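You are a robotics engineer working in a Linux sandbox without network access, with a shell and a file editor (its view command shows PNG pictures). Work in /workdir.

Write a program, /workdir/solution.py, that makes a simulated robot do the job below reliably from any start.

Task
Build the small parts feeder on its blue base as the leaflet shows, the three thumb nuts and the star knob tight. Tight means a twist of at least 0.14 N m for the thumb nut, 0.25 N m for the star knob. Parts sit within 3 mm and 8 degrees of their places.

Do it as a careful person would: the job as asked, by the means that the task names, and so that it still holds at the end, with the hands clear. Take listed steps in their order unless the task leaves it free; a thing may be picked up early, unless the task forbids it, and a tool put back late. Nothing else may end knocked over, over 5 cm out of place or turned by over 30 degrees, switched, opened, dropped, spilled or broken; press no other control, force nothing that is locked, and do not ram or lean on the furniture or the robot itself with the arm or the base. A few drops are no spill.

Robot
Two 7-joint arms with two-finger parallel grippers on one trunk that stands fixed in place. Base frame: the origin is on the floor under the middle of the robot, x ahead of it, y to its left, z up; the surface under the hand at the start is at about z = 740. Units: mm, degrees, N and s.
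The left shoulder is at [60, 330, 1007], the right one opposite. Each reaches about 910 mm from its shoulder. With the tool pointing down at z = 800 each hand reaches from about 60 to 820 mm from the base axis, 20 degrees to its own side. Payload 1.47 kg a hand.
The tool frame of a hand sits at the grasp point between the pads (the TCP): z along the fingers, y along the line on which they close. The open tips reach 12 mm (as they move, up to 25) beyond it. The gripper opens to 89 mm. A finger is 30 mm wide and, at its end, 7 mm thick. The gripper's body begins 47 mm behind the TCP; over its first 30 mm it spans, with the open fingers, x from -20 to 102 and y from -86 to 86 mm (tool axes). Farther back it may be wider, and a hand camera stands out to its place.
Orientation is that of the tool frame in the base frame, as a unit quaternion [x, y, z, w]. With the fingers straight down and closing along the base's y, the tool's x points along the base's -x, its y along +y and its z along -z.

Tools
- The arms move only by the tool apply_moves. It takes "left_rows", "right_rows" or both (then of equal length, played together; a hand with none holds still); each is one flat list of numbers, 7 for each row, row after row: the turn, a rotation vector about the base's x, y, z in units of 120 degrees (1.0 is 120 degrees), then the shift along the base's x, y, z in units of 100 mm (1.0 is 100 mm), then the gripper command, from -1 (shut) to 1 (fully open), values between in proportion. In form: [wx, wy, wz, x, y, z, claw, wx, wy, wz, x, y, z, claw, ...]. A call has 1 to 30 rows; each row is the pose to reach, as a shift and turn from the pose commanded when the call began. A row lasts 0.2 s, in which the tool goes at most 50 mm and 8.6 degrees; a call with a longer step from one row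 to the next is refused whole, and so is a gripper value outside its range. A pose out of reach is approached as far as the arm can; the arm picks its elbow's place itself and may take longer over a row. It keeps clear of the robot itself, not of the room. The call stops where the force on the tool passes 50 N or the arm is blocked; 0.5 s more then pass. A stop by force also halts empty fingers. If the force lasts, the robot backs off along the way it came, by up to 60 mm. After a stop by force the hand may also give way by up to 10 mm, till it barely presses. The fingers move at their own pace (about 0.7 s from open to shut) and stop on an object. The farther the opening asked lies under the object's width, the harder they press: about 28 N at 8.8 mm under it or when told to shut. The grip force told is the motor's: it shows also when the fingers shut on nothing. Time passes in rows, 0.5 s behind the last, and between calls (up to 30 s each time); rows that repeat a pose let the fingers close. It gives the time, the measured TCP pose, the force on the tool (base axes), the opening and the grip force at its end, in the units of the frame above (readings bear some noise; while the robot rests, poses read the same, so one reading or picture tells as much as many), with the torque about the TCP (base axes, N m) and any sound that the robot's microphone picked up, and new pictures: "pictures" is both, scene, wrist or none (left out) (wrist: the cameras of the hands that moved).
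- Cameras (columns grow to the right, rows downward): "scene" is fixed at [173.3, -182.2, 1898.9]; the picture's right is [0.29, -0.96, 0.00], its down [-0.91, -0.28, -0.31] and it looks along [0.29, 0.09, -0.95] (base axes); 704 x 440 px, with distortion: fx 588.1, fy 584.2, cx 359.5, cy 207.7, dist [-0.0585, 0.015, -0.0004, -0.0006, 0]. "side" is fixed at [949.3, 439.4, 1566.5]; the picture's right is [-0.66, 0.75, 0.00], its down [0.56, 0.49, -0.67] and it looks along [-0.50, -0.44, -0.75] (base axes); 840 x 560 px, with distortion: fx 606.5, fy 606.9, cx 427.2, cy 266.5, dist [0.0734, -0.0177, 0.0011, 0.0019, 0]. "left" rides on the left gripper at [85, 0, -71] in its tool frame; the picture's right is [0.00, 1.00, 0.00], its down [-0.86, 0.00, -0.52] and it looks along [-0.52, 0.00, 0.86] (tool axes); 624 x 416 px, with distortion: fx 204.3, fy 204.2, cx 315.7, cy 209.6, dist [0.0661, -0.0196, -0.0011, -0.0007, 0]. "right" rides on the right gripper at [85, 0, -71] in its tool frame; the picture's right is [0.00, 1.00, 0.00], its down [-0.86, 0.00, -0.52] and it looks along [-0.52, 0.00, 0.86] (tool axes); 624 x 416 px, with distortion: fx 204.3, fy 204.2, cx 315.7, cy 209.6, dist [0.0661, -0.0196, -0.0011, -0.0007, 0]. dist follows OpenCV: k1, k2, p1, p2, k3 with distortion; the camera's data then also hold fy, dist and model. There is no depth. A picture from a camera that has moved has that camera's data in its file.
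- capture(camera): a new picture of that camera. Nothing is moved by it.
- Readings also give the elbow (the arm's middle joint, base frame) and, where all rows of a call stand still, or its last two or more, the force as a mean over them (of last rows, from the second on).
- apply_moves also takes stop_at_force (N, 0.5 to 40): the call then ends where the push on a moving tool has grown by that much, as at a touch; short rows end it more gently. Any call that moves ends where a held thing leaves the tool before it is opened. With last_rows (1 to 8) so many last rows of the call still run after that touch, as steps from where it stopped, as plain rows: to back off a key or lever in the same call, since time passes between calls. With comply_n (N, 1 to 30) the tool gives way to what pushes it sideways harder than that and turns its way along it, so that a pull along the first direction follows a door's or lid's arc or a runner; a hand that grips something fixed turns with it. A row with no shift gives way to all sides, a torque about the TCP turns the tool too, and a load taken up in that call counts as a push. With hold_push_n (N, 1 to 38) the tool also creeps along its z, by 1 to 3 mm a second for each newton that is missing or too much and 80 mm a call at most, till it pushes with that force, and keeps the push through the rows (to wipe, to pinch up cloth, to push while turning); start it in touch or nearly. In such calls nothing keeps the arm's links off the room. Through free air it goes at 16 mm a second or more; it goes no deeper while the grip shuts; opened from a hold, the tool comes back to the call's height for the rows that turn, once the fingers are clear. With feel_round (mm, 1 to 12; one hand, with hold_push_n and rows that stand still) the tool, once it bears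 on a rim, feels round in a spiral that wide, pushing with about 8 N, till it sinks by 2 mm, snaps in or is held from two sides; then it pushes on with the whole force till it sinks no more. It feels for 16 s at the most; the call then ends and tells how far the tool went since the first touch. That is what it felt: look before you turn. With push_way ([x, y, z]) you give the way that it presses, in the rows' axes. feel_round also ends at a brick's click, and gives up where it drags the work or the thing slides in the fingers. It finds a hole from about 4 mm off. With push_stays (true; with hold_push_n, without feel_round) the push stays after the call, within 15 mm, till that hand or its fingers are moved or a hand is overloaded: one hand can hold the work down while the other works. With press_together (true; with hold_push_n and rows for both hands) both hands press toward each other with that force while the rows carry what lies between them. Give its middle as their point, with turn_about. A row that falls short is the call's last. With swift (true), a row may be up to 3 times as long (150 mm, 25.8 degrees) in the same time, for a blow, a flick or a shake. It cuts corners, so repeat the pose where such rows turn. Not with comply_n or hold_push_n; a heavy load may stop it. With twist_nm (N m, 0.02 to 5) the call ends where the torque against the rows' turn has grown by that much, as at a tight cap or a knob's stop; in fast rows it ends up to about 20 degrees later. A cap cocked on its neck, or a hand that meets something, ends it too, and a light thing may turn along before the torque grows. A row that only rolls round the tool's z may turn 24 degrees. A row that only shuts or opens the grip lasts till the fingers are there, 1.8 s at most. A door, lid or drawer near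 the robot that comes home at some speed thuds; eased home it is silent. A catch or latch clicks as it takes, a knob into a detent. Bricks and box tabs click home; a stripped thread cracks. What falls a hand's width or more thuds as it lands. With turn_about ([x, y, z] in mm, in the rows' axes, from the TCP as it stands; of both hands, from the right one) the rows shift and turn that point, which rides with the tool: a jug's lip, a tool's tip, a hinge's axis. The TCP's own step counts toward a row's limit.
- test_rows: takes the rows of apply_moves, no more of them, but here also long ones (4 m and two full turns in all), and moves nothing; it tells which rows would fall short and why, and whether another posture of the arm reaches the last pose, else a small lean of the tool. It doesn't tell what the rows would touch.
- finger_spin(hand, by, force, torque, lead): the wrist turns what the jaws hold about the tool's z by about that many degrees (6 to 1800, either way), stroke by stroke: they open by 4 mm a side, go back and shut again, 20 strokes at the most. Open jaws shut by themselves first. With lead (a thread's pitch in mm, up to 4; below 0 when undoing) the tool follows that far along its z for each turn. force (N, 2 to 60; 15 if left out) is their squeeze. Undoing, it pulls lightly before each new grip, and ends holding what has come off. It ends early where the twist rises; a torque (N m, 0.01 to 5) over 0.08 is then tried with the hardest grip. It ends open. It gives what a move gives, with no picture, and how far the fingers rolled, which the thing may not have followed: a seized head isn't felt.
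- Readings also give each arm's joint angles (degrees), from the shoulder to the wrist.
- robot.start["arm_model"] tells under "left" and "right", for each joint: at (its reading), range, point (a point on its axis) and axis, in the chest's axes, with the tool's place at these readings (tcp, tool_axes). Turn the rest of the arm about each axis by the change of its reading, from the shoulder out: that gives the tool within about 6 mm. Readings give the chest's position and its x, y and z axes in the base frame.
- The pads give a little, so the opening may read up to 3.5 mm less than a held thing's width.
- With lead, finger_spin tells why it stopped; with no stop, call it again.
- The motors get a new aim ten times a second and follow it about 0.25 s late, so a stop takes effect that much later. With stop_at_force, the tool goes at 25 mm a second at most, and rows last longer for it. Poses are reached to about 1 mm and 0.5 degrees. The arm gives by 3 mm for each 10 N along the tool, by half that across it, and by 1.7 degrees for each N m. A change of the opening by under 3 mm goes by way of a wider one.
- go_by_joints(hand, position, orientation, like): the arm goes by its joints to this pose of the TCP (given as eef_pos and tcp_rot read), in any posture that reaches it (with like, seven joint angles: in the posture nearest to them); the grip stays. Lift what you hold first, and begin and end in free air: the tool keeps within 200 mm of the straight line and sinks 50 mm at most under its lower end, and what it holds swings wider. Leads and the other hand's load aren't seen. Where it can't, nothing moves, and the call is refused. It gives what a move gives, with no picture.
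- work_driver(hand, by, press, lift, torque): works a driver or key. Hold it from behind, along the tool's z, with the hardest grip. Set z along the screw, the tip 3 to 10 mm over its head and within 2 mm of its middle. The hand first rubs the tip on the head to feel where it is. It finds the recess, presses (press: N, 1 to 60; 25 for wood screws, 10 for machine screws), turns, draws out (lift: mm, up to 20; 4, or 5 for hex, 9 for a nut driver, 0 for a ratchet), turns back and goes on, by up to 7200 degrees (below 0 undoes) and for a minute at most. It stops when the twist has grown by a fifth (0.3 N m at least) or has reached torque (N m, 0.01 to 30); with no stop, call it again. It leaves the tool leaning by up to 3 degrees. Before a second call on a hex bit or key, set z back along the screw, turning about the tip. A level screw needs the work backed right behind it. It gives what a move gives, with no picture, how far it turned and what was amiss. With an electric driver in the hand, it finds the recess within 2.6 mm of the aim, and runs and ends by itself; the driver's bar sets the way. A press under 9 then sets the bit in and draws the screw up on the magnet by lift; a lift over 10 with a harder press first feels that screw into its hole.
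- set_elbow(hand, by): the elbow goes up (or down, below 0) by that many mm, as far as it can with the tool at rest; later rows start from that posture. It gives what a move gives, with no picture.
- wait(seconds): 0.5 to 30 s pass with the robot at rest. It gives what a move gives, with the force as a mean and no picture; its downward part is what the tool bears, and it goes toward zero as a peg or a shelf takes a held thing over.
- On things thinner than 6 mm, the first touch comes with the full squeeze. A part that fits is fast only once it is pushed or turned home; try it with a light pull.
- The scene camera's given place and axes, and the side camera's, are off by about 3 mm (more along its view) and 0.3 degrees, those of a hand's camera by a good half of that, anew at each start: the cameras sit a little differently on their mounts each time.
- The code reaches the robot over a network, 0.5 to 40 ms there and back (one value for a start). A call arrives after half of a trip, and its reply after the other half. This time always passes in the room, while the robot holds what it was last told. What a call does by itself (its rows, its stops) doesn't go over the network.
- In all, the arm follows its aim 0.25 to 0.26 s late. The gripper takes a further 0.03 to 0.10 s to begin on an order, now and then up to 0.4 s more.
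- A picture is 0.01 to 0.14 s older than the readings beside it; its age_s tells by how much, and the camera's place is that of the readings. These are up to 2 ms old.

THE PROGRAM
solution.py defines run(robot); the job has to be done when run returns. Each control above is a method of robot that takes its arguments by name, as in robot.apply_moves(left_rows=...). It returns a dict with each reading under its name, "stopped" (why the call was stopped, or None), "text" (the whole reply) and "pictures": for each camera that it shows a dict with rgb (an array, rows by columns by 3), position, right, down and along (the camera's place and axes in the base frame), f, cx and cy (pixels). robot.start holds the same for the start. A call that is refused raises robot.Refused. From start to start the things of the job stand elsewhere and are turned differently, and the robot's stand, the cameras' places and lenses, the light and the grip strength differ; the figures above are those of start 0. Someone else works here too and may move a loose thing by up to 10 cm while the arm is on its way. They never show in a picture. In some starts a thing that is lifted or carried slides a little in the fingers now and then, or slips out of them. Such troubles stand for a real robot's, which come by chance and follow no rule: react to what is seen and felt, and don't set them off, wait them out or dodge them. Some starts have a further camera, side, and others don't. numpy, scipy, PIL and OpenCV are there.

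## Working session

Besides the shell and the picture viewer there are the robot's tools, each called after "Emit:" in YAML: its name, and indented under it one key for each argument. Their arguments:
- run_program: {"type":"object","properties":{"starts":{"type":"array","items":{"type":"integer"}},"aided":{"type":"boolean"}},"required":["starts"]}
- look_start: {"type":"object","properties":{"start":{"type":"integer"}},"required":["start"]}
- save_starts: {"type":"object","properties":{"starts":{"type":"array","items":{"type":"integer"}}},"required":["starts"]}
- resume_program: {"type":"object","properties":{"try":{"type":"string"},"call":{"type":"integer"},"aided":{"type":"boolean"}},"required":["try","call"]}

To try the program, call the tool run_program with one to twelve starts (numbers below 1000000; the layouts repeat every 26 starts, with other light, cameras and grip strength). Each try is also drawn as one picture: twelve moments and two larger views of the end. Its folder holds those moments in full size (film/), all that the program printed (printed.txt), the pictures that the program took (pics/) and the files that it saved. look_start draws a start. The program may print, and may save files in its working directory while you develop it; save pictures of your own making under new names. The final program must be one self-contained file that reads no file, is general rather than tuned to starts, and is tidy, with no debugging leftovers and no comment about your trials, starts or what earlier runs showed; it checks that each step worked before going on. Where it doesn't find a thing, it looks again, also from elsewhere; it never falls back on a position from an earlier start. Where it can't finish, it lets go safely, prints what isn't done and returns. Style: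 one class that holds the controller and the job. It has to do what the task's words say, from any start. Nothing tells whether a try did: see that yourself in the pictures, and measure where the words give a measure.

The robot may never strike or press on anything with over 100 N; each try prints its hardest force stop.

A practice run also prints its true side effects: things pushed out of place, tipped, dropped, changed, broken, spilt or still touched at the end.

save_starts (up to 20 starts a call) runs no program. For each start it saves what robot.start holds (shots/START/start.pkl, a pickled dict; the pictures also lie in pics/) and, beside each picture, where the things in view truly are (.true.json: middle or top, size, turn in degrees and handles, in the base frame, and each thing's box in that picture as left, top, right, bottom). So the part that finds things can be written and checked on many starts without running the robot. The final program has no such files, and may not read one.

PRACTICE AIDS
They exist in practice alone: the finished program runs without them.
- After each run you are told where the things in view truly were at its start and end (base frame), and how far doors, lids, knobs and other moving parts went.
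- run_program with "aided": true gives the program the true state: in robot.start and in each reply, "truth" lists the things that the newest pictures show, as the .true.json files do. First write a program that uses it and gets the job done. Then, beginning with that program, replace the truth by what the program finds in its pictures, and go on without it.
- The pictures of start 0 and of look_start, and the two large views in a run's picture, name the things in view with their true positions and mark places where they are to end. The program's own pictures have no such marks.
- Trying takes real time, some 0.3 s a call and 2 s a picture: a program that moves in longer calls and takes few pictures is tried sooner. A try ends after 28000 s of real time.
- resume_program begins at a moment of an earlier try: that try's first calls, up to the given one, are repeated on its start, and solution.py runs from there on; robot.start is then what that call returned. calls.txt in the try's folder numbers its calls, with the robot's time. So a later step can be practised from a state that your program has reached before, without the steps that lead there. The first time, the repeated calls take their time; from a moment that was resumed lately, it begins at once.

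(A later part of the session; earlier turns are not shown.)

```bash
cd /workdir; cat src/e_job.py src/m_motion.py
```

```text
# ---------------------------------------------------------------- grips and steps

ROUND, QUARTERS = range(0, 360, 30), range(0, 360, 90)
PITCHES = range(-180, 180, 15)


def pinch(point, width, yaw, depth, pitch=0, shift=0, cost=0, fits=False, roll=0):
    """A tool pose in a part's frame. The pads close on a point, with the tips so deep beyond it and their
    middle shifted aside. Only a grip that fits is used to put the part into the feeder."""
    tool = pose(*point, yaw=yaw, roll=roll) @ pose(pitch=pitch) @ DOWN @ pose(x=shift, z=depth - tip_depth(width))
    return Record(pose=tool, point=np.array(point, float), width=width, yaw=yaw, fits=fits, cost=cost + (shift / 10) ** 2)


def from_above(point, width, yaws, depths, shifts=(0,), cost=0, pitches=(0, -12, 12, -25, 25)):
    return [pinch(point, width, yaw, depth, pitch, shift, cost + 0.5 * (depths[0] - depth) + abs(pitch) / 4, True)
            for yaw in yaws for depth in depths for shift in shifts for pitch in pitches]


def from_all_sides(point, width, yaws, depths=(9, 6, 4), cost=0):
    return [pinch(point, width, yaw, depth, pitch, shift, cost + 0.4 * (depths[0] - depth))
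            for yaw in yaws for depth in depths for pitch in PITCHES for shift in (0, -6, 6, -11, 11)]


def when_lying(point, width, yaws, roll=0):
    """Shallow grips for drawing a lying part out of a tight place; rolled by 90 degrees, they close on its ends."""
    return [pinch(point, width, yaw, depth, pitch, shift, 3 - 0.4 * depth, roll=roll)
            for yaw in yaws for depth in (5, 2, -0.5) for pitch in PITCHES[::2] for shift in (0, -6, 6, -11, 11)]


def by_the_rim(radius, height, wall, bearings, depths):
    return [grip for angle in bearings for grip in from_above(
        turn(2, angle) @ (radius, 0, height), wall, (angle + 90, angle - 90), depths)]


def tool_grips(reach, height):
    """Grips for a track tool whose arm ends so far from its body's middle, at that height."""
    return (from_above((0, 0, 28), 18, (0,), (8, 4.5), (4.5, 8)) + from_above((0, 0, 28), 18, (180,), (8, 4.5), (-4.5, -8))
            + from_all_sides((0, 0, 24), 18, (0, 180)) + from_all_sides(((reach - 9) / 2, 0, height), reach + 9, (90, 270), cost=1)
            + when_lying((0, 0, 17), 34, (0, 180), 90) + when_lying((0, 0, 4), 18, (90, 270)))


def part(grips, entry, sure, short=0, push=0, leans=(0,), **thread):
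    """How a part is handled. Entry is the height above its seat at which it meets its counterpart, and
    short the height at which a thread or the fingers stop it. Sure is the match that confirms it in close
    pictures, push the force that seats it, and leans are those at which it may be let go on the table."""
    return Record(grips=grips, entry=entry, sure=sure, short=short, push=push, leans=leans, thread=thread)


PARTS = {
    "magnet coil": part(
        from_above((0, 0, 60), 20, (0, 180), (5.5, 2)) + from_above((0, 0, 60), 26.6, (90, 270), (5.5, 2), cost=1)
        + from_all_sides((0, 0, 32), 27, (0, 180)) + from_all_sides((0, 0, 32), 34.4, (90, 270)),
        entry=10, sure=0.5, push=10),
    "spring pack": part(
        from_above((6.3, 0, 63), 22, (0, 180), (9, 5), (0, -6, 6)) + from_above((6.3, 0, 63), 19.7, (90, 270), (6,), cost=1)
        + from_all_sides((6.3, 0, 63), 22, (0, 180)) + from_all_sides((6.3, 0, 63), 19.7, (90, 270))
        + when_lying((0, 0, 8), 33, (90, 270)) + when_lying((6.3, 0, 63), 19.7, (90, 270)),
        entry=10, sure=0.25, push=10),
    "drive plate": part(
        from_above((0, 0, 22), 41.5, ROUND, (9, 7)) + from_all_sides((0, 0, 22), 41.5, ROUND, (6,)),
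        entry=18.7, sure=0.7, push=10),
    "thumb nut": part(
        from_above((0, 0, 9), 19, ROUND, (3, 1.5), pitches=(0,)) + from_all_sides((0, 0, 9), 19, ROUND, (6, 4))
        + when_lying((0, 0, 7.4), 14.7, (0, 180), 90) + when_lying((0, 0, 9), 19, QUARTERS),
        entry=12.3, sure=0.5, short=7, leans=(0, 15, 90, 105), lead=1.0, tight=0.14),
    "drive cover": part(by_the_rim(80.7, 79, 3.5, ROUND, (8,)), entry=10, sure=0.7, short=7),
    "feeder bowl": part(by_the_rim(80, 29, 4, (*range(60, 160, 20), 207, 270, 335), (15, 7)), entry=4.5, sure=0.5),
    "centre cone": part(
        from_above((0, 0, 5), 54, ROUND, (3, 0)) + from_all_sides((0, 0, 5), 54, ROUND, (6, 3)),
        entry=39, sure=0.9, push=6, leans=(0, 15, 90, 105)),
    "clamp washer": part(from_above((0, 0, 1.5), 27.8, ROUND, (4.5, 1)), entry=21, sure=0.4, short=4),
    "star knob": part(
        from_above((0, 0, 23), 37.8, range(0, 360, 60), (8,), pitches=(0,)) + from_all_sides((0, 0, 23), 37.8, range(0, 360, 60)),
        entry=18, sure=0.35, short=11, leans=(0, 90, 105), lead=1.5, tight=0.25),
    "light gate": part(tool_grips(34.2, 25), entry=14.5, sure=0.6, push=15),
    "air jet": part(tool_grips(25.5, 26), entry=14.5, sure=0.6, push=15),
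    "track wiper": part(tool_grips(27, 22), entry=14.5, sure=0.6, push=15),
}
# The leaflet's steps: each part, the thing that carries it, and its seat in that thing's frame.
STEPS = [Record(name=name, carrier=carrier, seat=seat) for name, carrier, seats in (
    ("magnet coil", "feeder base", [pose(z=24)]),
    ("spring pack", "feeder base", [raised(pocket, 24) for pocket in POCKETS]),
    ("drive plate", "feeder base", [pose(z=94.3)]),
    ("thumb nut", "drive plate", [raised(pocket @ STUD, 6.4) for pocket in POCKETS]),
    ("drive cover", "feeder base", [pose(z=24)]),
    ("feeder bowl", "drive plate", [pose(z=32)]),
    ("centre cone", "feeder bowl", [pose(z=3.7)]),
    ("clamp washer", "feeder bowl", [pose(z=21.7)]),
    ("star knob", "feeder bowl", [pose(z=24.7)]),
    *((name, "feeder bowl", [raised(LUGS[name], 22) @ pose(yaw=180)]) for name in LUGS)) for seat in seats]
SEARCH_ORDER = ["drive cover", "feeder bowl", "drive plate", "holders", "magnet coil", "spring pack", "light gate",
                "track wiper", "air jet", "thumb nut", "centre cone", "star knob", "clamp washer"]
WASHER_POST = pose(z=16)
TRUNK = np.array([(0, y, 1007, 125) for y in (-130, 0, 130)] + [(0, 0, z, 80) for z in range(700, 1400, 70)])


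def facing_out(x, y, z, tilt=0):
    """A tool pose with the camera on the far side, the fingers tilted away from the robot."""
    return pose(x, y, z, pitch=-tilt) @ pose(yaw=180) @ DOWN


def new_thing(name, place, quality):
    """A thing in the room. Its pose is stale while it is lost; its step is set once it is built in."""
    return Record(name=name, model=SHAPES[name], pose=place, quality=quality, lost=False, step=None, grip=None, grasp=None)


def alike(model, place):
    """The poses in which a model looks as it does at a pose."""
    return [place @ pose(yaw=angle) for angle in range(0, 360, model.period or 30)]


def nearest_alike(model, place, other):
    """Of all poses in which a model looks as it does at a pose, the one nearest to another."""
    yaw = bearing(place[:3, :2].T @ other[:3, 0])
    return place @ pose(yaw=round(yaw / model.period) * model.period if model.period else yaw)


def grounded(model, place):
    """A pose set down on the table or a holder, if it is within a picture's error of that."""
    gaps = TABLE + np.array([0, 8, 16]) - lowest(model, place)
    return raised(place, gaps[np.abs(gaps) < 2.5].sum())


def squared(model, place):
    """A pose that looks the same, with a round thing's y axis level."""
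    return place @ pose(yaw=bearing(place[2, :2])) if model.period == 0 and 9 < lean(place) < 171 else place


def workable(tool):
    """Whether the fingers point downward and close along a nearly level line."""
    return tool[2, 2] < -0.17 and abs(tool[2, 1]) < 0.6


def cheaper(best, pickup, leave, goal, fits, extra=0):
    """The better of a move and a new one, which takes a thing by that pickup and leaves it at the goal."""
    if leave is None:
        return best
    cost = pickup.cost + leave.cost + extra + np.abs(leave.joints - pickup.take.joints).max() / 150
    return best if best and best.cost <= cost else Record(**{**vars(pickup), "cost": cost}, leave=leave, goal=goal, fits=fits)


def vantages(hand, point, reach):
    """Tool poses whose camera has a point well in its picture from about so far off, and a cost for each."""
    outward = bearing(point - SHOULDER[hand])
    rotations = [(turn(2, outward) @ turn(1, -tilt) @ turn(2, yaw) @ DOWN[:3, :3], tilt)
                 for tilt in (0, 20, 40) for yaw in range(0, 360, 45)]
    ways = [turn(2, outward + angle) @ turn(1, slant)[:, 2] for slant in (15, 30, 45) for angle in ROUND]
    return [(frame(rotation, point + way * reach * far - rotation @ HAND_CAMERA[:3, 3]), tilt / 30 + 4 * (far - 1))
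            for rotation, tilt in rotations for way in ways for far in (1, 1.25, 1.6, 2.1)
            if way @ rotation @ HAND_CAMERA[:3, 2] < -0.85]


class FeederBuilder:
    """Looks, plans and moves; build() does the job."""

    def __init__(self, robot):
        self.robot, self.reading = robot, dict(robot.start)
        self.aim = {hand: self.tool(hand) for hand in HANDS}
        self.claw = dict.fromkeys(HANDS, OPEN)
        self.mounts = {camera: np.eye(4) for camera in robot.start["pictures"]}
        self.tints = {}
        self.things = []
        self.base = self.held = None
        self.hand = HANDS[0]
        self.area = BENCH

    # ------------------------------------------------------------ moving

    def note(self, reply):
        """Take in a reply's readings. A thing that has left the hand interrupts the work."""
        self.reading.update(reply)
        if self.held and ("left the tool" in str(reply["stopped"]) or not self.holding(self.held.grip)):
            thing, self.held, self.aim[self.hand] = self.held, None, self.tool()
            self.lose(thing, self.tool() @ thing.grasp)
            raise InterruptedError(f"the {thing.name} slipped out")
        return reply

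    def holding(self, grip):
        return max(grip.width - 4, 1.2) < self.opening() < grip.width + 5

    def tool(self, hand=None):
        """The measured pose of a TCP, by default the working hand's."""
        hand = hand or self.hand
        return frame(Rotation.from_quat(self.reading[f"{hand}_tcp_rot"]).as_matrix(), self.reading[f"{hand}_eef_pos"])

    def joints(self, hand=None):
        return np.array(self.reading[f"{hand or self.hand}_joint angles"])

    def opening(self, hand=None):
        return float(np.clip(self.reading[f"{hand or self.hand}_opening"], 0, OPEN))

    def send(self, path, **options):
        """Play a list of tool poses. True if nothing stopped it."""
        hand = self.hand
        for first in range(0, len(path), 30):
            rows = [[*step[3:] / 120, *step[:3] / 100, 2 * self.claw[hand] / OPEN - 1]
                    for step in (difference(goal, self.aim[hand]) for goal in path[first:first + 30])]
            reply = self.note(self.robot.apply_moves(**{f"{hand}_rows": np.ravel(rows).tolist()}, **options))
            self.aim[hand] = path[first:first + 30][-1]
            if reply["stopped"] or "hold_push_n" in options or "comply_n" in options:
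                self.aim[hand] = self.tool()
            if reply["stopped"]:
                return False
        return True

    def glide(self, goal, step=30, **options):
        """Move the tool along a straight line, so many mm a row. True if nothing stopped it."""
        start = self.aim[self.hand]
        change = difference(goal, start)
        count = int(max(norm(change[:3]) / step, norm(change[3:]) / 8)) + 1
        return self.send([between(start, goal, (i + 1) / count) for i in range(count)], **options)

    def shift(self, way, step=30, **options):
        return self.glide(shifted(self.aim[self.hand], way), step, **options)

    def stay(self, rows=1, **options):
        return self.send([self.aim[self.hand]] * rows, **options)

    def set_claw(self, opening):
        self.claw[self.hand] = float(np.clip(opening, 0, OPEN))
        self.stay()

    def settle(self, goal, tolerance):
        """Correct the tool's place until it reads as at the goal; the joints stick a little."""
        for _ in range(3):
            error = goal[:3, 3] - self.tool()[:3, 3]
            if norm(error) > tolerance:
                self.shift(np.clip(0.7 * error, -3, 3))

    def swing_to(self, goal, joints):
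        """Go to a pose by the joints. True if the hand got there."""
        try:
            reply = self.note(self.robot.go_by_joints(
                hand=self.hand, position=goal[:3, 3].tolist(), like=joints.tolist(),
                orientation=Rotation.from_matrix(goal[:3, :3]).as_quat().tolist()))
        except self.robot.Refused:
            return False
        self.aim[self.hand] = self.tool() if reply["stopped"] else goal
        return not reply["stopped"]

    # ------------------------------------------------------------ keeping clear

    def solids(self, *but):
        """The solids of all known things that are not in the hand, but for those given."""
        return [s for thing in self.others(*but) for s in moved(thing.model.solids, thing.pose)]

    def others(self, *but):
        return [thing for thing in self.things if not thing.lost and not any(thing is other for other in (self.held, *but))]

    def cloud(self, *but):
        """A search tree of points on those things."""
        return cKDTree(np.vstack([np.zeros((1, 3))] + [apply(thing.pose, thing.model.cloud) for thing in self.others(*but)]))

    def load_balls(self):
        """Balls that cover the working hand and what it holds, in the tool frame."""
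        balls = hand_balls(max(self.opening(), self.claw[self.hand]))
        if not self.held:
            return balls
        points = apply(self.held.grasp, self.held.model.cloud)
        points = points[np.unique(points // 12, axis=0, return_index=True)[1]]
        return np.vstack([balls, np.c_[points, np.full(len(points), 7)]])

    def room(self, joints, balls, cloud):
        """The least distance of the working arm, with those balls on its tool, from everything else."""
        bends, tool = skeleton(self.hand, joints)
        own = np.c_[apply(tool, balls[:, :3]), balls[:, 3]]
        robot = np.vstack([TRUNK, arm_balls(skeleton(OTHER[self.hand], self.joints(OTHER[self.hand]))[0])])
        gaps = norm(own[:, None, :3] - robot[:, :3]) - own[:, 3:] - robot[:, 3]
        own = np.vstack([own, arm_balls(bends)])
        nearest = cloud.query(own[:, :3], distance_upper_bound=150)[0]
        return min(gaps.min(), (np.minimum(nearest, own[:, 2] - FLOOR) - own[:, 3]).min())

    def free_way(self, start, end, balls, cloud):
        """Whether the joints can go evenly from one posture to another."""
        count = int(np.abs(end - start) @ (12, 10, 8, 9, 4, 5, 2) / 18) + 3
        way = np.linspace(start, end, count)
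        needed = min(15, self.room(start, balls, cloud) - 2, self.room(end, balls, cloud) - 2)
        tips = np.array([skeleton(self.hand, joints)[1][:3, 3] for joints in way])
        if norm(tips - np.linspace(tips[0], tips[-1], count)).max() > 170 or tips[:, 2].min() < tips[[0, -1], 2].min() - 40:
            return False
        return all(self.room(joints, balls, cloud) >= needed for joints in way[1:-1])

    def routes(self, goal):
        """Lists of poses that lead to a goal, the short ones first."""
        here, side = self.aim[self.hand], -SIDE[self.hand]
        top = max(here[2, 3], goal[2, 3])

        def above(place, height, back=0):
            return shifted(place, (*unit(SHOULDER[self.hand] - place[:3, 3])[:2] * back, height - place[2, 3]))

        yield [goal]
        for lift, back in ((20, 0), (70, 0), (70, 50), (140, 0), (140, 80)):
            first, second = above(here, top + lift, back), above(goal, top + lift, back)
            yield from ([first, goal], [second, goal], [above(between(here, goal, 0.5), top + lift, back), goal], [first, second, goal])
        for home in (facing_out(380, 250 * side, 1060), facing_out(450, 330 * side, 1120, 30), PARK[self.hand]):
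            first, second = above(here, here[2, 3] + 90, 40), above(goal, goal[2, 3] + 90, 40)
            yield from ([home, goal], [first, home, goal], [home, second, goal], [first, home, second, goal])

    def travel(self, goal):
        """Go to a pose through free air. True if the hand got there."""
        balls, cloud = self.load_balls(), self.cloud()
        for _ in range(4):
            for route in self.routes(goal):
                way = [self.joints()] + [posture(self.hand, place) for place in route]
                if all(joints is not None for joints in way) and all(
                        self.free_way(a, b, balls, cloud) for a, b in zip(way, way[1:])):
                    if all(self.swing_to(place, joints) for place, joints in zip(route, way[1:])):
                        return True
                    break
            self.shift((0, 0, 25), stop_at_force=15)
        return False

    def hover_over(self, place):
        """The lowest pose over another at which the hand and its load are in free air."""
        balls, cloud = self.load_balls(), self.cloud()
        best = (-np.inf, raised(place, 30))
        for height in range(30, 260, 12):
            joints = posture(self.hand, raised(place, height))
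            room = -np.inf if joints is None else self.room(joints, balls, cloud)
            if room > best[0]:
                best = room, raised(place, height)
            if room > 14:
                break
        return best[1]

    def rise(self):
        self.glide(self.hover_over(self.aim[self.hand]))

    def use(self, hand):
        """Let a hand do the work from now on, with the other one out of the way."""
        if hand != self.hand:
            self.park()
            self.hand = hand

    def park(self):
        if norm(self.aim[self.hand][:3, 3] - PARK[self.hand][:3, 3]) > 5 and not self.travel(PARK[self.hand]):
            raise RuntimeError(f"the {self.hand} hand finds no free way back")
```

```bash
cd /workdir; cat src/n_look.py src/o_plan.py
```

```text
    # ------------------------------------------------------------ looking

    def picture(self, camera):
        """A raw view, with the solids of the robot that may cover parts of it."""
        view = bare_view(camera, self.robot.capture(camera=camera)["pictures"][camera])
        if camera in HANDS:
            view.given = shifted(view.given, self.tool(camera)[:3, 3] - (view.given @ inverse(HAND_CAMERA))[:3, 3])
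        view.pose, view.covers = view.given @ self.mounts[camera], []
        for hand in HANDS:
            view.covers += moved(gripper(round(self.opening(hand)))[:10 if hand == camera else None], self.tool(hand))
            bends = skeleton(hand, self.joints(hand))[0]
            view.covers += [ring(0, 85, (-50, norm(b - a) + 50), "white", frame(swing((0, 0, 1), b - a), a))
                            for a, b in zip(bends, bends[1:]) if hand != camera]
        return view

    def snap(self):
        """A view from the working hand, once it rests."""
        self.stay()
        return develop(self.picture(self.hand), self.tints[self.hand])

    def sweep(self, places):
        """Raw views from places given for the left hand; the right one takes their mirror images."""
        views = []
        for hand in (self.hand, OTHER[self.hand]):
            self.use(hand)
            for x, y, tilt in places:
                for z in range(945, 1100, 50):
                    place = facing_out(x, -SIDE[hand] * y, z, tilt)
                    joints = posture(hand, place)
                    if joints is not None and self.room(joints, self.load_balls(), self.cloud()) > 25 and self.travel(place):
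                        self.stay()
                        views.append(self.picture(hand))
                        break
        self.park()
        return views + [self.picture(camera) for camera in self.mounts if camera not in HANDS]

    def overview(self, aside=0):
        """New views of the whole table."""
        near, far = self.area[0, 0] + 130 + aside, min(self.area[0, 0] + 330 + aside, 690)
        views = self.sweep([(near, 400 - aside, 0), (far, 400 - aside, 22), (far, 130 - aside, 22), (near, 130 - aside, 0)])
        return [develop(view, self.tints[view.camera]) for view in views]

    def look_at(self, thing, count):
        """Close views of a thing from directions well apart."""
        point, points = apply(thing.pose, thing.model.centre), apply(thing.pose, surface_points(thing.model, 24))
        self.claw[self.hand] = OPEN
        balls, cloud, blockers, views = self.load_balls(), self.cloud(), self.solids(thing), []
        places, costs = map(np.array, zip(*vantages(self.hand, point, max(105 + thing.model.radius, FLOOR + 105 - point[2]))))
        eyes = (places @ HAND_CAMERA)[:, :3, 3]
        for _ in range(count):
            here, options = self.aim[self.hand], []
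            guesses = costs + norm(places[:, :3, 3] - here[:3, 3]) / 300 + angle_between(places[:, :3, 0], here[:3, 0]) / 70
            for view in views:
                guesses += np.maximum(55 - angle_between(eyes - point, view.pose[:3, 3] - point), 0) / 8
            for index in np.argsort(guesses):
                joints = posture(self.hand, places[index])
                if joints is not None and self.room(joints, balls, cloud) > 18:
                    covered = hidden(blockers + moved(gripper(OPEN)[:10], places[index]), points, eyes[index]).mean()
                    options.append((guesses[index] + 5 * covered + strain(joints) / 3 + np.abs(joints - self.joints()).max() / 120, index))
                if len(options) == 30:
                    break
            if any(self.travel(places[index]) for _, index in sorted(options)[:3]):
                views.append(self.snap())
        return views

    def spot(self, name, views, area, count=1, heights=(0,)):
        """New things of one kind that the views may show, the likeliest first."""
        model, others, things = SHAPES[name], self.solids(), []
        spots = likely_spots(model, views, area, others, count + 2, heights)
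        for place, quality in sorted((find_at(model, spot, views, others) for spot in spots), key=lambda found: -found[1]):
            if all(norm(apply(place, model.centre) - apply(thing.pose, model.centre)) > 0.6 * model.radius for thing in things):
                things.append(new_thing(name, grounded(model, place), quality))
        return things

    def calibrate(self, views):
        """Correct the mounts of the hands' cameras, and the place of the base, by views of it from all round."""
        close = []
        for hand in (self.hand, OTHER[self.hand]):
            self.use(hand)
            target = apply(self.base.pose, (0, 0, 34))
            outward = pose(yaw=bearing(target - SHOULDER[hand]))
            for yaw, tilt, reach in ((-130, 0, 230), (-45, -15, 200), (45, -15, 230), (130, 0, 200)):
                for extra, farther in itertools.product((0, -15, -30), (0, 40)):
                    turned = outward @ pose(pitch=extra) @ pose(yaw=180 + yaw) @ pose(pitch=tilt) @ DOWN
                    place = shifted(turned, target - apply(turned @ HAND_CAMERA, (0, 0, reach + farther)))
                    joints = posture(hand, place)
                    if joints is not None and self.room(joints, self.load_balls(), self.cloud()) > 5 and self.travel(place):
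                        close.append(self.snap())
                        break
        model = self.base.model
        start = raised(self.base.pose, TABLE - self.base.pose[2, 3])
        self.base.pose = refine(model, start, close, (4, 3, 2, 1.5, 1, 0.7, 0.7), (20, 20, 0.1, 0.2, 0.2, 20), mounts=self.mounts)
        fixed = [view for view in views if view.camera not in HANDS]
        refine(model, self.base.pose, fixed, (12, 8, 5, 3, 2, 1), (0.01,) * 6, mounts=self.mounts)
        for view in views:
            view.pose = view.given @ self.mounts[view.camera]
        return close

    def survey(self):
        """Find the table, the base, the fixtures and all parts."""
        self.use(OTHER[self.hand])
        views = self.sweep([(340, 400, 0), (400, 130, 15)])
        self.tints = {camera: np.median([table_colour(view) for view in views if view.camera == camera], 0) for camera in self.mounts}
        views = [develop(view, self.tints[view.camera]) for view in views]
        self.area = table_span(views)
        for name in ("feeder base", "leaflet"):
            self.things += self.spot(name, views, self.area)[:1]
        self.base = self.things[0]
        views = self.calibrate(views) + self.overview()
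        self.area = table_span(views)
        self.things[1:] = []
        self.things += self.spot("leaflet", views, self.area)[:1]
        doubtful = []
        for name in SEARCH_ORDER:
            count, area, heights = max(1, sum(step.name == name for step in STEPS)), self.area, (0,)
            if name == "clamp washer":
                area, heights = (self.named("holders")[0].pose @ WASHER_POST)[:2, 3] + [(-8, -8), (8, 8)], (16,)
            found = self.spot(name, views, area, count, heights)
            found += [new_thing(name, self.base.pose, 0) for _ in range(count + 1)]
            self.things += found[:count]
            doubtful += [thing for thing in found[:count] if name in PARTS
                         and thing.quality < max(PARTS[name].sure, found[count].quality + 0.25)]
        for thing in doubtful:
            thing.lost = True

    def named(self, name):
        return [thing for thing in self.things if thing.name == name]

    def match(self, thing, views, *more):
        """How well views agree with a thing's pose, and how much of it they show past the other things and more solids."""
        total, shown = judge(thing.model, thing.pose, views, self.solids(thing) + list(more), 0.8)
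        return total / (shown + 0.1), shown

    def audit(self, views):
        """Mark the loose parts as lost that the views show to be gone from their places."""
        for thing in self.others():
            if thing.name in PARTS and thing.step is None:
                quality, shown = self.match(thing, views)
                thing.lost = shown > 0.6 and quality < 0.1

    def lose(self, thing, place):
        """Note that a thing has fallen from a pose."""
        points = self.cloud(thing).data
        below = points[norm(points[:, :2] - place[:2, 3]) < 10, 2]
        thing.pose, thing.lost = raised(place, below.max(initial=TABLE) - lowest(thing.model, place)), True

    def inspect(self, thing):
        """Look closely at a thing and correct its pose, or mark it as lost. Gives the views."""
        model, views = thing.model, self.look_at(thing, 2 + (thing.lost or lean(thing.pose) > 9 or thing.name == "thumb nut"))
        place, thing.quality = find_at(model, apply(thing.pose, anchor_of(model)), views, self.solids(thing))
        thing.lost = thing.quality < PARTS[thing.name].sure
        if not thing.lost:
            thing.pose = squared(model, grounded(model, place))
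        return views

    def locate(self, thing):
        """Make sure of a loose thing's pose; where it is gone, search near by and then everywhere."""
        last, views = thing.pose, self.inspect(thing)
        self.audit(views)
        for aside in (None, 0, 60, -40):
            if not thing.lost:
                return
            area = np.clip(last[:2, 3] + [(-160, -160), (160, 160)], *self.area) if aside is None else self.area
            views = views if aside is None else self.overview(aside)
            for guess in self.spot(thing.name, views, area, 1, self.levels(area)):
                if thing.lost and guess.quality > PARTS[thing.name].sure / 3:
                    thing.pose = guess.pose
                    self.use(self.nearest_hand(thing.pose))
                    self.inspect(thing)
        if thing.lost:
            raise RuntimeError(f"the {thing.name} is not to be found")

    def levels(self, area):
        """The heights above the table at which a loose thing may rest in an area."""
        tops = {"feeder base": 34, "drive plate": 6.4, "feeder bowl": 3.7}
        return [0] + [thing.pose[2, 3] + tops[thing.name] - TABLE for thing in self.feeder()
                      if thing.name in tops and norm(np.clip(thing.pose[:2, 3], *area) - thing.pose[:2, 3]) < 80]

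    def feeder(self):
        return [self.base] + [thing for thing in self.things if thing.step]

    def track(self, carrier, views, *more):
        """Correct the place of the whole feeder by views of one of its large parts."""
        place = refine(carrier.model, carrier.pose, views, (2.5, 1.5, 1, 0.7), (0.7, 0.7, 0.02, 0.02, 0.02, 0.5),
                       self.solids(carrier) + list(more))
        change = place @ inverse(carrier.pose)
        for thing in self.feeder():
            thing.pose = change @ thing.pose

    def nearest_hand(self, place):
        return min(HANDS, key=lambda hand: norm(place[:3, 3] - SHOULDER[hand]) - 60 * (hand == self.hand))

    # ------------------------------------------------------------ planning

    def effort(self, hand, tool, grip, cloud):
        """What it costs a hand to work at a pose, and how wide it may open there; None if it cannot."""
        tips = lowest_tip(tool, grip.width)
        joints = posture(hand, tool) if lowest_corner(tool) > TABLE + 6 and tips > TABLE + 0.45 else None
        if joints is None or posture(hand, raised(tool, 70)) is None:
            return None
        arm = arm_balls(skeleton(hand, joints)[0])
        if (np.minimum(cloud.query(arm[:, :3])[0], arm[:, 2] - TABLE) - arm[:, 3]).min() < 5:
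            return None
        points, options = apply(inverse(tool), cloud.data[norm(cloud.data - apply(tool, (0, 0, -90))) < 200]), []
        back = np.array([0, 0, BACK_OFF])
        passed = np.vstack([points + way for way in (0, back / 2, back, back - 25 * tool[2, :3], back - 60 * tool[2, :3])])
        shut = finger_room(grip.width, points)
        for gap in (7, 4, 2.5) if shut > 0.4 else ():
            room = min(shut, finger_room(grip.width + 2 * gap, passed))
            if room > 0.4:
                options.append((strain(joints) / 2 + 4 / (0.5 + room) + 4 / gap + 1 / (0.5 + tips - TABLE), grip.width + 2 * gap))
            if room > min(3, shut - 0.1):
                break
        return Record(cost=min(options)[0], opening=min(options)[1], joints=joints, tool=tool) if options else None

    def pickups(self, thing, grip, cloud):
        """The ways to take a thing by a grip, one for each hand that can."""
        tool, own = thing.pose @ grip.pose, apply(inverse(grip.pose), thing.model.cloud)
        for hand in HANDS if workable(tool) else ():
            take = self.effort(hand, tool, grip, cloud)
            if take and finger_room(take.opening, np.vstack([own, own + (0, 0, BACK_OFF)])) > 0.5:
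                cost = grip.cost + take.cost + 6 * abs(tool[2, 1]) + 0.7 * (hand != self.hand)
                yield Record(hand=hand, grip=grip, take=take, cost=cost)

    def plan_fit(self, thing, seat, *but):
        """The best way to take a thing straight to its seat, or None."""
        cloud, known, best = self.cloud(thing, *but), {}, None
        short = 0 if PARTS[thing.name].thread else PARTS[thing.name].short
        for grip in sorted((grip for grip in PARTS[thing.name].grips if grip.fits), key=lambda grip: grip.cost):
            if best and grip.cost > best.grip.cost and grip.cost + 4 > best.cost:
                break
            for move, place in itertools.product(self.pickups(thing, grip, cloud), alike(thing.model, seat)):
                tool = raised(place, short) @ grip.pose
                key = (move.hand, *tool.round(1).ravel())
                if key not in known:
                    known[key] = self.effort(move.hand, tool, grip, cloud)
                best = cheaper(best, move, known[key], place, True)
        return best

    def free_spots(self, thing, cloud, hand):
        """Bare places on the table for a hand to put a thing, in reach of the hand nearest to the base; and their costs."""
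        grid = grid_over(self.area + np.outer((1, -1), (1, 1)) * (35 + thing.model.radius / 2), 10, TABLE).reshape(-1, 3)
        room = cKDTree(cloud.data[:, :2]).query(grid[:, :2])[0] - 0.9 * thing.model.radius
        builder = min(HANDS, key=lambda name: norm(SHOULDER[name] - self.base.pose[:3, 3]))
        own, other = (norm((grid - SHOULDER[name])[:, :2]) for name in (hand, builder))
        costs = 120 / np.maximum(room, 1) + (norm(grid - thing.pose[:3, 3]) + norm(grid - self.base.pose[:3, 3])) / 400
        costs += np.maximum(own - 680, 0) / 30 + np.maximum(other - 620, 0) / 30
        usable = np.flatnonzero((room > 12) & (np.minimum(own, other) > 230) & (own < 830) & (other < 690))
        spots = []
        for index in usable[np.argsort(costs[usable])]:
            if len(spots) < 14 and all(norm(grid[index] - spot) > 60 for spot, _ in spots):
                spots.append((grid[index], costs[index]))
        return spots

    def releases(self, thing, grip):
        """Poses over the origin in which a thing can be let go, and their costs; last of all, as it lies now."""
        now = lean(thing.pose)
        turns = [(pose(pitch=tilt * sign) @ pose(yaw=-grip.yaw), tilt % 90 / 10 + 20 * (tilt > 45))
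                 for tilt in PARTS[thing.name].leans for sign in (1, -1) if tilt == 0 < sign or 0 < tilt < now - 40]
        for place, cost in turns + [(frame(thing.pose[:3, :3], (0, 0, 0)), 40)] * int(now > 9):
            tool = place @ grip.pose
            if workable(tool):
                rest = 0.5 - lowest(thing.model, place)
                height = max(rest, 1.5 - lowest_tip(tool, grip.width), 7 - lowest_corner(tool))
                if height < rest + 6:
                    yield raised(place, height), cost + (height - rest) / 1.5 + 2 * (1 + tool[2, 2])

    def plan_rest(self, thing, *but):
        """The best way to put a thing on a free spot, upright or nearer to it, or None."""
        cloud, best = self.cloud(thing, *but), None
        spots = {hand: self.free_spots(thing, cloud, hand) for hand in HANDS}
        ends = [(cost + 2 * (1 + (thing.pose @ grip.pose)[2, 2]), grip, place) for grip in PARTS[thing.name].grips
                if workable(thing.pose @ grip.pose) for place, cost in self.releases(thing, grip)]
        for cost, grip, place in sorted(ends, key=lambda end: end[0] + end[1].cost):
            if best and cost + grip.cost + 8 > best.cost:
                break
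            for move in self.pickups(thing, grip, cloud):
                for (spot, toll), yaw in itertools.product(spots[move.hand], ROUND):
                    if best is None or cost + move.cost + toll + 2.5 < best.cost:
                        goal = pose(*spot, yaw=yaw) @ place
                        best = cheaper(best, move, self.effort(move.hand, goal @ grip.pose, grip, cloud), goal, False, cost + toll)
        return best
```

```bash
cd /workdir; cat src/p_work.py dev_tail.py build.py lg.py resume.py
```

```text
    # ------------------------------------------------------------ handling

    def pick(self, thing, move):
        """Take a thing and lift it clear. True if it is in the hand."""
        self.use(move.hand)
        tool = move.take.tool
        ready = tool @ pose(z=-BACK_OFF)
        if not self.travel(self.hover_over(ready)):
            return False
        quality, shown = self.match(thing, [self.snap()])
        if shown > 0.3 and quality < 0.15:
            return False
        self.claw[self.hand] = move.take.opening
        self.glide(raised(ready, 10))
        arrived = self.glide(ready, 5, stop_at_force=8)
        if arrived:
            self.settle(ready, 1.2)
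            arrived = self.shift(tool[:3, 2] * BACK_OFF, 5, stop_at_force=8)
        if arrived:
            self.settle(tool, 0.8)
            slide = apply(inverse(self.tool()), apply(thing.pose, move.grip.point)) - apply(inverse(move.grip.pose), move.grip.point)
            self.set_claw(0)
        if not (arrived and self.holding(move.grip)):
            self.withdraw(move.take.opening)
            return False
        self.held, thing.grip, thing.grasp = thing, move.grip, shifted(inverse(move.grip.pose), slide * (1, 0, 1))
        self.shift((0, 0, 12), 4, stop_at_force=25)
        self.rise()
        return True

    def withdraw(self, opening):
        """Open the hand and draw it back into free air."""
        if self.held:
            self.held.pose, self.held = self.tool() @ self.held.grasp, None
        self.set_claw(opening)
        self.shift(-self.tool()[:3, 2] * BACK_OFF, 8)
        self.rise()

    def carry_over(self, goal, height):
        """Bring the held thing to a height above a pose, and measure how it lies in the hand."""
        tool = raised(goal @ inverse(self.held.grasp), height)
        if not self.travel(self.hover_over(raised(tool, -15))):
            raise RuntimeError(f"there is no free way for the {self.held.name}")
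        self.glide(raised(tool, 12))
        self.glide(tool, 5, stop_at_force=4)
        return self.sight()

    def sight(self):
        """Correct the held thing's pose in the hand by a new view. Gives the view."""
        thing, view = self.held, self.snap()
        pivot, sag = frame(thing.grip.pose[:3, :3], thing.grip.point), 3 if thing.grip.width < 5 else 0.3
        place = refine(thing.model, self.tool() @ thing.grasp, [view], (4, 3, 2, 1.5, 1, 0.7),
                       (1.5, 0.3, 0.3, sag, 1, 0.3), view.covers[:8], pivot=pivot)
        thing.grasp = inverse(self.tool()) @ place
        return view

    def set_down(self, move):
        self.carry_over(move.goal, 8)
        tool = move.goal @ inverse(self.held.grasp)
        self.swing_to(raised(tool, 8), self.joints())
        self.shift((0, 0, -8.5), 2, stop_at_force=4)
        self.withdraw(move.leave.opening)

    def rub(self, radius):
        """Slide the held part about under a light push, out along a spiral and back, so that it drops into its seat."""
        share = np.arange(1, 31) / 30
        size, angle = radius * np.minimum(1.3 * np.sin(np.pi * share), 1), 7 * np.pi * share
        start = self.aim[self.hand] @ self.held.grasp
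        path = [start @ pose(r * np.cos(a), r * np.sin(a), yaw=r / 2 * np.sin(1.6 * a)) for r, a in zip(size, angle)]
        self.send([place @ inverse(self.held.grasp) for place in path], hold_push_n=4, push_way=[0, 0, -1])

    def insert(self, goal, carrier):
        """Bring the held part down into its seat. True if it went in."""
        thing, part = self.held, PARTS[self.held.name]
        seat, clear = inverse(carrier.pose) @ goal, part.entry + 3
        view = self.carry_over(goal, clear + 2)

        def gap():
            return (self.tool() @ thing.grasp)[2, 3] - goal[2, 3] - part.short

        for radius in (1.3, 1.8, 2.3, 3, 1.8, 4):
            self.track(carrier, [view], *moved(thing.model.solids, self.tool() @ thing.grasp))
            self.swing_to(raised(carrier.pose @ seat @ inverse(thing.grasp), clear), self.joints())
            self.shift((0, 0, part.short - clear - 1.5), 2, stop_at_force=3)
            for _ in range(3):
                before = gap()
                if before > 1.5:
                    self.rub(radius)
                if gap() > before - 1:
                    break
            if gap() < 1.5:
                break
            self.shift((0, 0, clear + 3 - gap() - part.short), 4)
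            view = self.sight()
        else:
            return False
        if part.push:
            self.stay(4, hold_push_n=part.push, push_way=[0, 0, -1])
            self.shift((0, 0, 0.3 * part.push))
        return True

    def tighten(self, lead, tight):
        """Run the nut or knob between the fingers down its thread. True once it bears the twist."""
        self.held.pose, self.held = self.tool() @ self.held.grasp, None
        for _ in range(7):
            why = self.note(self.robot.finger_spin(hand=self.hand, by=1800, force=15, torque=1.45 * tight, lead=lead))["stopped"] or ""
            self.aim[self.hand] = self.tool()
            slip = re.search(r"about ([0-9.]+) N m", why)
            if "rose to the torque" in why or slip and float(slip[1]) > 1.1 * tight:
                return True
        return False

    def seated(self, thing, step):
        """Whether a thing's pose is that of a step's seat; if so it is noted as built in."""
        seat = nearest_alike(thing.model, self.named(step.carrier)[0].pose @ step.seat, thing.pose)
        off = difference(thing.pose, seat)
        if norm(off[:2]) < 2.2 and abs(off[2]) < 2 and norm(off[3:5]) < 1 + 60 / thing.model.radius and abs(off[5]) < 6:
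            thing.pose, thing.step = shifted(seat @ pose(yaw=off[5]), (*off[:2], 0)), step
        return thing.step is not None

    def verify(self, thing, step, goal):
        """Look whether a part that was let go sits in its seat."""
        thing.pose = goal
        views = self.look_at(thing, 2)
        self.track(self.named(step.carrier)[0], views)
        thing.pose = refine(thing.model, goal, views, (4, 3, 2, 1.5, 1, 0.7),
                            (3, 3, 3, 3, 3, 5 if thing.model.period else 0.01), self.solids(thing))
        thing.quality = self.match(thing, views)[0]
        if thing.quality < 0.5 * PARTS[thing.name].sure or not self.seated(thing, step):
            self.locate(thing)
            self.seated(thing, step)

    # ------------------------------------------------------------ the job

    def loose(self):
        return [thing for thing in self.things if thing.name in PARTS and thing.step is None]

    def on_feeder(self, thing):
        return norm(apply(inverse(self.base.pose), apply(thing.pose, thing.model.cloud))[:, :2]).min() < 84

    def choose(self, step):
        """The next thing to handle for a step, and the move for it: the part itself, or what is in its way."""
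        goal = self.named(step.carrier)[0].pose @ step.seat
        candidates = sorted((thing for thing in self.loose() if thing.name == step.name),
                            key=lambda thing: (not self.on_feeder(thing), lean(thing.pose) > 9, norm(thing.pose[:3, 3] - goal[:3, 3])))
        intruders = [thing for thing in self.loose() if self.on_feeder(thing) and thing is not candidates[0]]
        for thing in intruders + candidates:
            move = self.plan(thing, None if any(thing is other for other in intruders) else goal)
            if move:
                return thing, move
        for thing in intruders + candidates:
            for other in sorted(self.loose(), key=lambda other: norm(other.pose[:3, 3] - thing.pose[:3, 3]))[1:4]:
                move = self.plan(thing, goal, other) and self.plan(other, None)
                if move:
                    return other, move
        raise RuntimeError(f"the {step.name} cannot be gripped where it lies")

    def plan(self, thing, goal, *but):
        """A move that takes a thing to its seat if there is one; else to a better place on the table, or None."""
        return goal is not None and self.plan_fit(thing, goal, *but) or self.plan_rest(thing, *but)

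    def advance(self, step):
        """Make one move toward a step of the leaflet."""
        while lost := [thing for thing in self.loose() if thing.lost]:
            self.use(self.nearest_hand(lost[0].pose))
            self.locate(lost[0])
        thing, move = self.choose(step)
        carrier, part = self.named(step.carrier)[0], PARTS[thing.name]
        self.use(move.hand)
        self.locate(thing)
        if any(other.lost for other in self.loose()):
            return
        move = self.plan(thing, carrier.pose @ step.seat if move.fits or thing.name == step.name and not self.on_feeder(thing) else None)
        origin = thing.pose
        if not move or not self.pick(thing, move):
            return
        if not move.fits:
            self.set_down(move)
        elif not self.insert(move.goal, carrier):
            self.rise()
            self.set_down(Record(goal=origin, leave=move.take))
        else:
            tight = not part.thread or self.tighten(**part.thread)
            self.withdraw(move.leave.opening)
            self.verify(thing, step, move.goal)
            if thing.step and not tight:
                raise RuntimeError(f"the {thing.name} does not come tight")

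    def open_steps(self):
        return [step for step in STEPS if not any(thing.step is step for thing in self.things)]

    def build(self):
        try:
            self.survey()
            for step in self.open_steps():
                for _ in range(12):
                    try:
                        self.advance(step)
                    except InterruptedError:
                        self.withdraw(self.opening() + 14)
                    if any(thing.step is step for thing in self.things):
                        break
                else:
                    raise RuntimeError(f"the {step.name} would not go in")
        except (RuntimeError, self.robot.Refused) as trouble:
            print(f"Stopped: {trouble}. Not done: {', '.join(step.name for step in self.open_steps())}.")
        self.park()


def run(robot):
    FeederBuilder(robot).build()
# ---- development recorder
import pickle, time, traceback, copy
np.set_printoptions(suppress=True, precision=2, linewidth=200)
LOG = []; TRACE = []; CUR = {}
def say(*a):
    b = CUR.get('b'); t = b.reading['t'] if b else 0
    TRACE.append(f"{t:7.1f} #{len(LOG)} " + ' '.join(str(x) for x in a)); flush()
def flush():
    open('trace.txt', 'w').write('\n'.join(TRACE) + '\n')
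def brief(T): return f"[{T[0,3]:.1f} {T[1,3]:.1f} {T[2,3]:.1f} y{bearing(T[:,0]):.1f} t{lean(T):.1f}]"
def state(b):
    return dict(things=[{k: (next((i for i, x in enumerate(STEPS) if x is v), None) if k == 'step' else v) for k, v in vars(t).items() if k != 'model'} for t in b.things], mounts=dict(b.mounts), tints=dict(b.tints), hand=b.hand,
                held=next((i for i, t in enumerate(b.things) if t is b.held), None), area=b.area, aim=dict(b.aim), claw=dict(b.claw),
                reading={k: v for k, v in b.reading.items() if k not in ('pictures', 'arm_model', 'truth')})
class Rec:
    def __init__(s, r): s.r = r; s.start = r.start; s.Refused = r.Refused; s.truth = {}
    def __getattr__(s, n):
        def f(**k):
            try: r = getattr(s.r, n)(**k)
            except s.Refused as e:
                say('REFUSED', n, e); raise
            e = dict(n=n, k=k, r={a: v for a, v in r.items() if a != 'pictures'})
            if n == 'capture':
                p = dict(r['pictures'][k['camera']]); p['png'] = cv2.imencode('.png', p.pop('rgb'))[1]; e['pic'] = p; e['state'] = state(CUR['b'])
                s.last = r.get('truth') or []
            LOG.append(n)
            with open('log.pkl', 'ab') as fh: pickle.dump(e, fh)
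            opts = ' '.join(f'{a}={v}' for a, v in k.items() if a in ('stop_at_force', 'hold_push_n', 'comply_n', 'twist_nm'))
            if n != 'capture':
                b = CUR['b']; h = b.hand; s.now = r.get('truth') or []
                sound = [l for l in r['text'].split('\n') if 'sound' in l or 'heard' in l or 'rolled' in l or 'stops so far' in l]
                if r.get('stopped') or n == 'finger_spin' or 'hold_push_n' in k or 'thud' in r['text'] or 'click' in r['text'] or 'crack' in r['text']:
                    why = re.sub(r'; the commanded.*|in row|the force on the tool|\(.*? hand\)| as was asked', '', str(r.get('stopped') or ''))
                    say('  ', n[:6], opts, r[h + '_eef_pos'], 'F', r[h + '_wrist_force'], 'o', r[h + '_opening'], why, ' '.join(sound), inhand(b, r))
            return r
        return f
def inhand(b, r):
    t = b.held; L = [x for x in r.get('truth') or [] if t and x['name'].endswith(t.name)]
    if not L: return ''
    h = b.hand; P = frame(Rotation.from_quat(r[h + '_tcp_rot']).as_matrix(), r[h + '_eef_pos']) @ t.grasp
    c = apply(P, t.model.centre); x = min(L, key=lambda x: norm(c - x['centre']))
    return f"held d{(c - x['centre']).round(1)} t{lean(P):.0f}/{x['tilt']}"
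def vs_truth(t):
    L = [x for x in getattr(CUR['b'].robot, 'last', []) if x['name'].endswith(t.name)]
    if not L: return ''
    c = apply(t.pose, t.model.centre); x = min(L, key=lambda x: norm(c - x['centre']))
    return f"truth d{(c - x['centre']).round(1)} y{x['yaw']} t{x['tilt']}"
def hook(name, after):
    f = getattr(FeederBuilder, name, None)
    if f is None: return
    def g(self, *a, **k):
        c = time.process_time(); CUR['grasp'] = self.held and self.held.grasp; r = f(self, *a, **k); m = after(self, r, *a)
        if m is not None: say(name, m, f'({time.process_time() - c:.1f}s)')
        return r
    setattr(FeederBuilder, name, g)
def mv(m): return 'None' if not m else f"{m.hand} c{m.cost:.1f} w{m.grip.width} take{brief(m.take.tool)} o{m.take.opening:.0f} leave{brief(m.leave.tool)} o{m.leave.opening:.0f} goal{brief(m.goal)}"
hook('spot', lambda b, r, n, *a: n + ' ' + '; '.join(f'q{t.quality:.2f}{brief(t.pose)}' for t in r))
hook('calibrate', lambda b, r, *a: f"{len(r)} views base{brief(b.base.pose)} " + ' '.join(f'{c}{difference(m, np.eye(4)).round(2)}' for c, m in b.mounts.items()))
hook('inspect', lambda b, r, t, *a: f'{t.name} {b.hand} {len(r)}v q{t.quality:.2f}{"LOST" * int(t.lost)}{brief(t.pose)} {vs_truth(t)}')
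hook('audit', lambda b, r, *a: ' '.join(t.name for t in b.things if t.lost) or None)
hook('plan', lambda b, r, t, *a: f'{t.name} {"FIT" if r and r.fits else "REST"} {mv(r)}')
hook('pick', lambda b, r, t, *a: f"{t.name} {r} o{b.opening():.1f} g{b.reading[b.hand + '_grip_force']} F{b.reading[b.hand + '_wrist_force']} {inhand(b, b.reading)}")
hook('sight', lambda b, r, *a: f"{difference(b.held.grasp @ pose(*b.held.grip.point), CUR['grasp'] @ pose(*b.held.grip.point)).round(1)} o{b.opening():.1f} {inhand(b, b.reading)}")
hook('travel', lambda b, r, g: None if r else 'FAILED ' + brief(g))
hook('insert', lambda b, r, g, c: f"{r} at{difference(b.tool() @ b.held.grasp, g).round(1)} {inhand(b, b.reading)}")
hook('lose', lambda b, r, t, *a: t.name + brief(t.pose))
hook('set_down', lambda b, r, *a: '')
hook('seated', lambda b, r, t, st: f"{t.name} {r} q{t.quality:.2f} off{CUR['off'].round(1)} {vs_truth(t)}" + ' ====' * r)
_seated = FeederBuilder.seated
def seated(b, t, st):
    CUR['off'] = difference(t.pose, nearest_alike(t.model, b.named(st.carrier)[0].pose @ st.seat, t.pose)); return _seated(b, t, st)
FeederBuilder.seated = seated
def run(robot):
    b = CUR['b'] = FeederBuilder(Rec(robot))
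    try: b.build()
    except Exception: say(traceback.format_exc()); print(traceback.format_exc()[-300:])
    say('END'); flush(); import resource; print('t', b.reading['t'], 'cpu', round(time.process_time()), 'MB', resource.getrusage(0).ru_maxrss // 1024)
import sys,glob
src=''.join(open(f).read() for f in sorted(glob.glob('/workdir/src/*.py')))
if len(sys.argv)>1 and sys.argv[1]=='final': open('/workdir/solution.py','w').write(src)
else:
    open('/workdir/lib.py','w').write(src)
    open('/workdir/solution.py','w').write(src+'\n\n'+open('/workdir/dev_tail.py').read()+(open(sys.argv[1]).read() if len(sys.argv)>1 else ''))
print(src.count('\n'),'lines')
from lib import *
import pickle,sys,os,time
np.set_printoptions(suppress=True,precision=2,linewidth=200)
def brief(T): return f"[{T[0,3]:.1f} {T[1,3]:.1f} {T[2,3]:.1f} y{bearing(T[:,0]):.1f} t{lean(T):.1f}]"
def load(d):
    L=[];f=open(f'/workdir/runs/{d}/log.pkl','rb')
    while True:
        try: L.append(pickle.load(f))
        except EOFError: return L
def rgb(e): return cv2.imdecode(e['pic']['png'],1)
class R:
    Refused=KeyError
def builder(e,mounts=None):
    st=e['state'];r=R();r.start=dict(st['reading'],pictures={c:0 for c in st['mounts']})
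    b=FeederBuilder(r)
    for k,v in st.items():
        if k not in('things','held','reading'): setattr(b,k,v)
    if mounts: b.mounts=mounts
    b.things=[Record(**t,model=SHAPES[t['name']]) for t in st['things']]
    for t in b.things:
        if getattr(t,'step',None) is not None: t.step=STEPS[t.step]
    b.base=b.things[0] if b.things else None;b.held=None if st['held'] is None else b.things[st['held']]
    return b
def view(e,mounts=None,tints=None):
    b=builder(e,mounts);cam=e['k']['camera']
    b.robot.capture=lambda camera:dict(pictures={camera:dict(e['pic'],rgb=rgb(e))})
    v=b.picture(cam);raw=v.rgb
    v=develop(v,(tints or b.tints)[cam]);v.raw=raw;return v
def caps(L,a=0,b=10**9): return [i for i,e in enumerate(L) if e['n']=='capture' and a<=i<b]
def draw(v,items,centre=None,half=70,size=400,blockers=()):
    H,W=v.free.shape
    if centre is None: x0,y0,k=0,0,size/H;out=cv2.resize(v.raw,None,fx=k,fy=k,interpolation=cv2.INTER_CUBIC)
    else:
        c,r,d=project(v,np.array([centre],float));h=half*v.focal/d[0];x0,y0,k=c[0]-h,r[0]-h,size/2/h
        out=cv2.warpAffine(v.raw,np.array([[k,0,-k*(x0-.5)-.5],[0,k,-k*(y0-.5)-.5]]),(size,size),flags=cv2.INTER_CUBIC)
    for (m,P),col in zip(items,[(255,0,0),(0,255,0),(255,0,255),(0,255,255),(255,255,0)]*9):
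        E=seen_edges(m,apply(inverse(P),v.pose[:3,3]),blockers,P)
        c,r,_=project(v,apply(P,E[:,:3]))
        for x,y in zip(c,r): cv2.circle(out,(int(((x-x0+.5)*k-.5)*16),int(((y-y0+.5)*k-.5)*16)),14,col,-1,cv2.LINE_AA,4)
    return out
def sheet(ims,name,cols=3,labels=None):
    ims=[i.copy() for i in ims]
    for i,l in zip(ims,labels or []): cv2.putText(i,str(l),(4,16),0,.55,(255,255,0),1,cv2.LINE_AA)
    h=max(i.shape[0] for i in ims);w=max(i.shape[1] for i in ims)
    ims=[np.pad(i,((0,h-i.shape[0]),(0,w-i.shape[1]),(0,0))) for i in ims]
    while len(ims)%cols: ims.append(ims[0]*0)
    cv2.imwrite(f'/workdir/v/{name}.png',np.vstack([np.hstack(ims[i:i+cols]) for i in range(0,len(ims),cols)])[...,::-1])
# python3 resume.py RUN INDEX [extra.py]: dev solution.py that restores the state logged at that capture (resume at call INDEX+1)
import subprocess,sys,base64,zlib,pickle
subprocess.run(['python3','/workdir/build.py'])
from lg import *
L=load(sys.argv[1]);i=int(sys.argv[2]);st=L[i]['state']
if os.environ.get('MOUNTS'): st['mounts']=pickle.load(open(os.environ['MOUNTS'],'rb'))
blob=base64.b64encode(zlib.compress(pickle.dumps(st))).decode()
open('/workdir/solution.py','a').write(f'''
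import base64, zlib
STATE = pickle.loads(zlib.decompress(base64.b64decode("{blob}")))
def restore(robot):
    rec = Rec(robot); rec.start = dict(STATE['reading'], pictures=STATE['mounts'])
    b = CUR['b'] = FeederBuilder(rec)
    for k, v in STATE.items():
        if k not in ('things', 'held', 'reading'): setattr(b, k, v)
    b.things = [Record(**t, model=SHAPES[t['name']]) for t in STATE['things']]
    for t in b.things: t.step = None if t.step is None else STEPS[t.step]
    b.base = b.things[0]; b.held = None if STATE['held'] is None else b.things[STATE['held']]
    return b
def run(robot):
    b = restore(robot)
    try: main(b)
    except Exception: say(traceback.format_exc()); print(traceback.format_exc()[-600:])
    say('END')
def main(b):
    b.survey = lambda: None; b.build()
'''+(open(sys.argv[3]).read() if len(sys.argv)>3 else ''))
print('resume at call',i+1)
```

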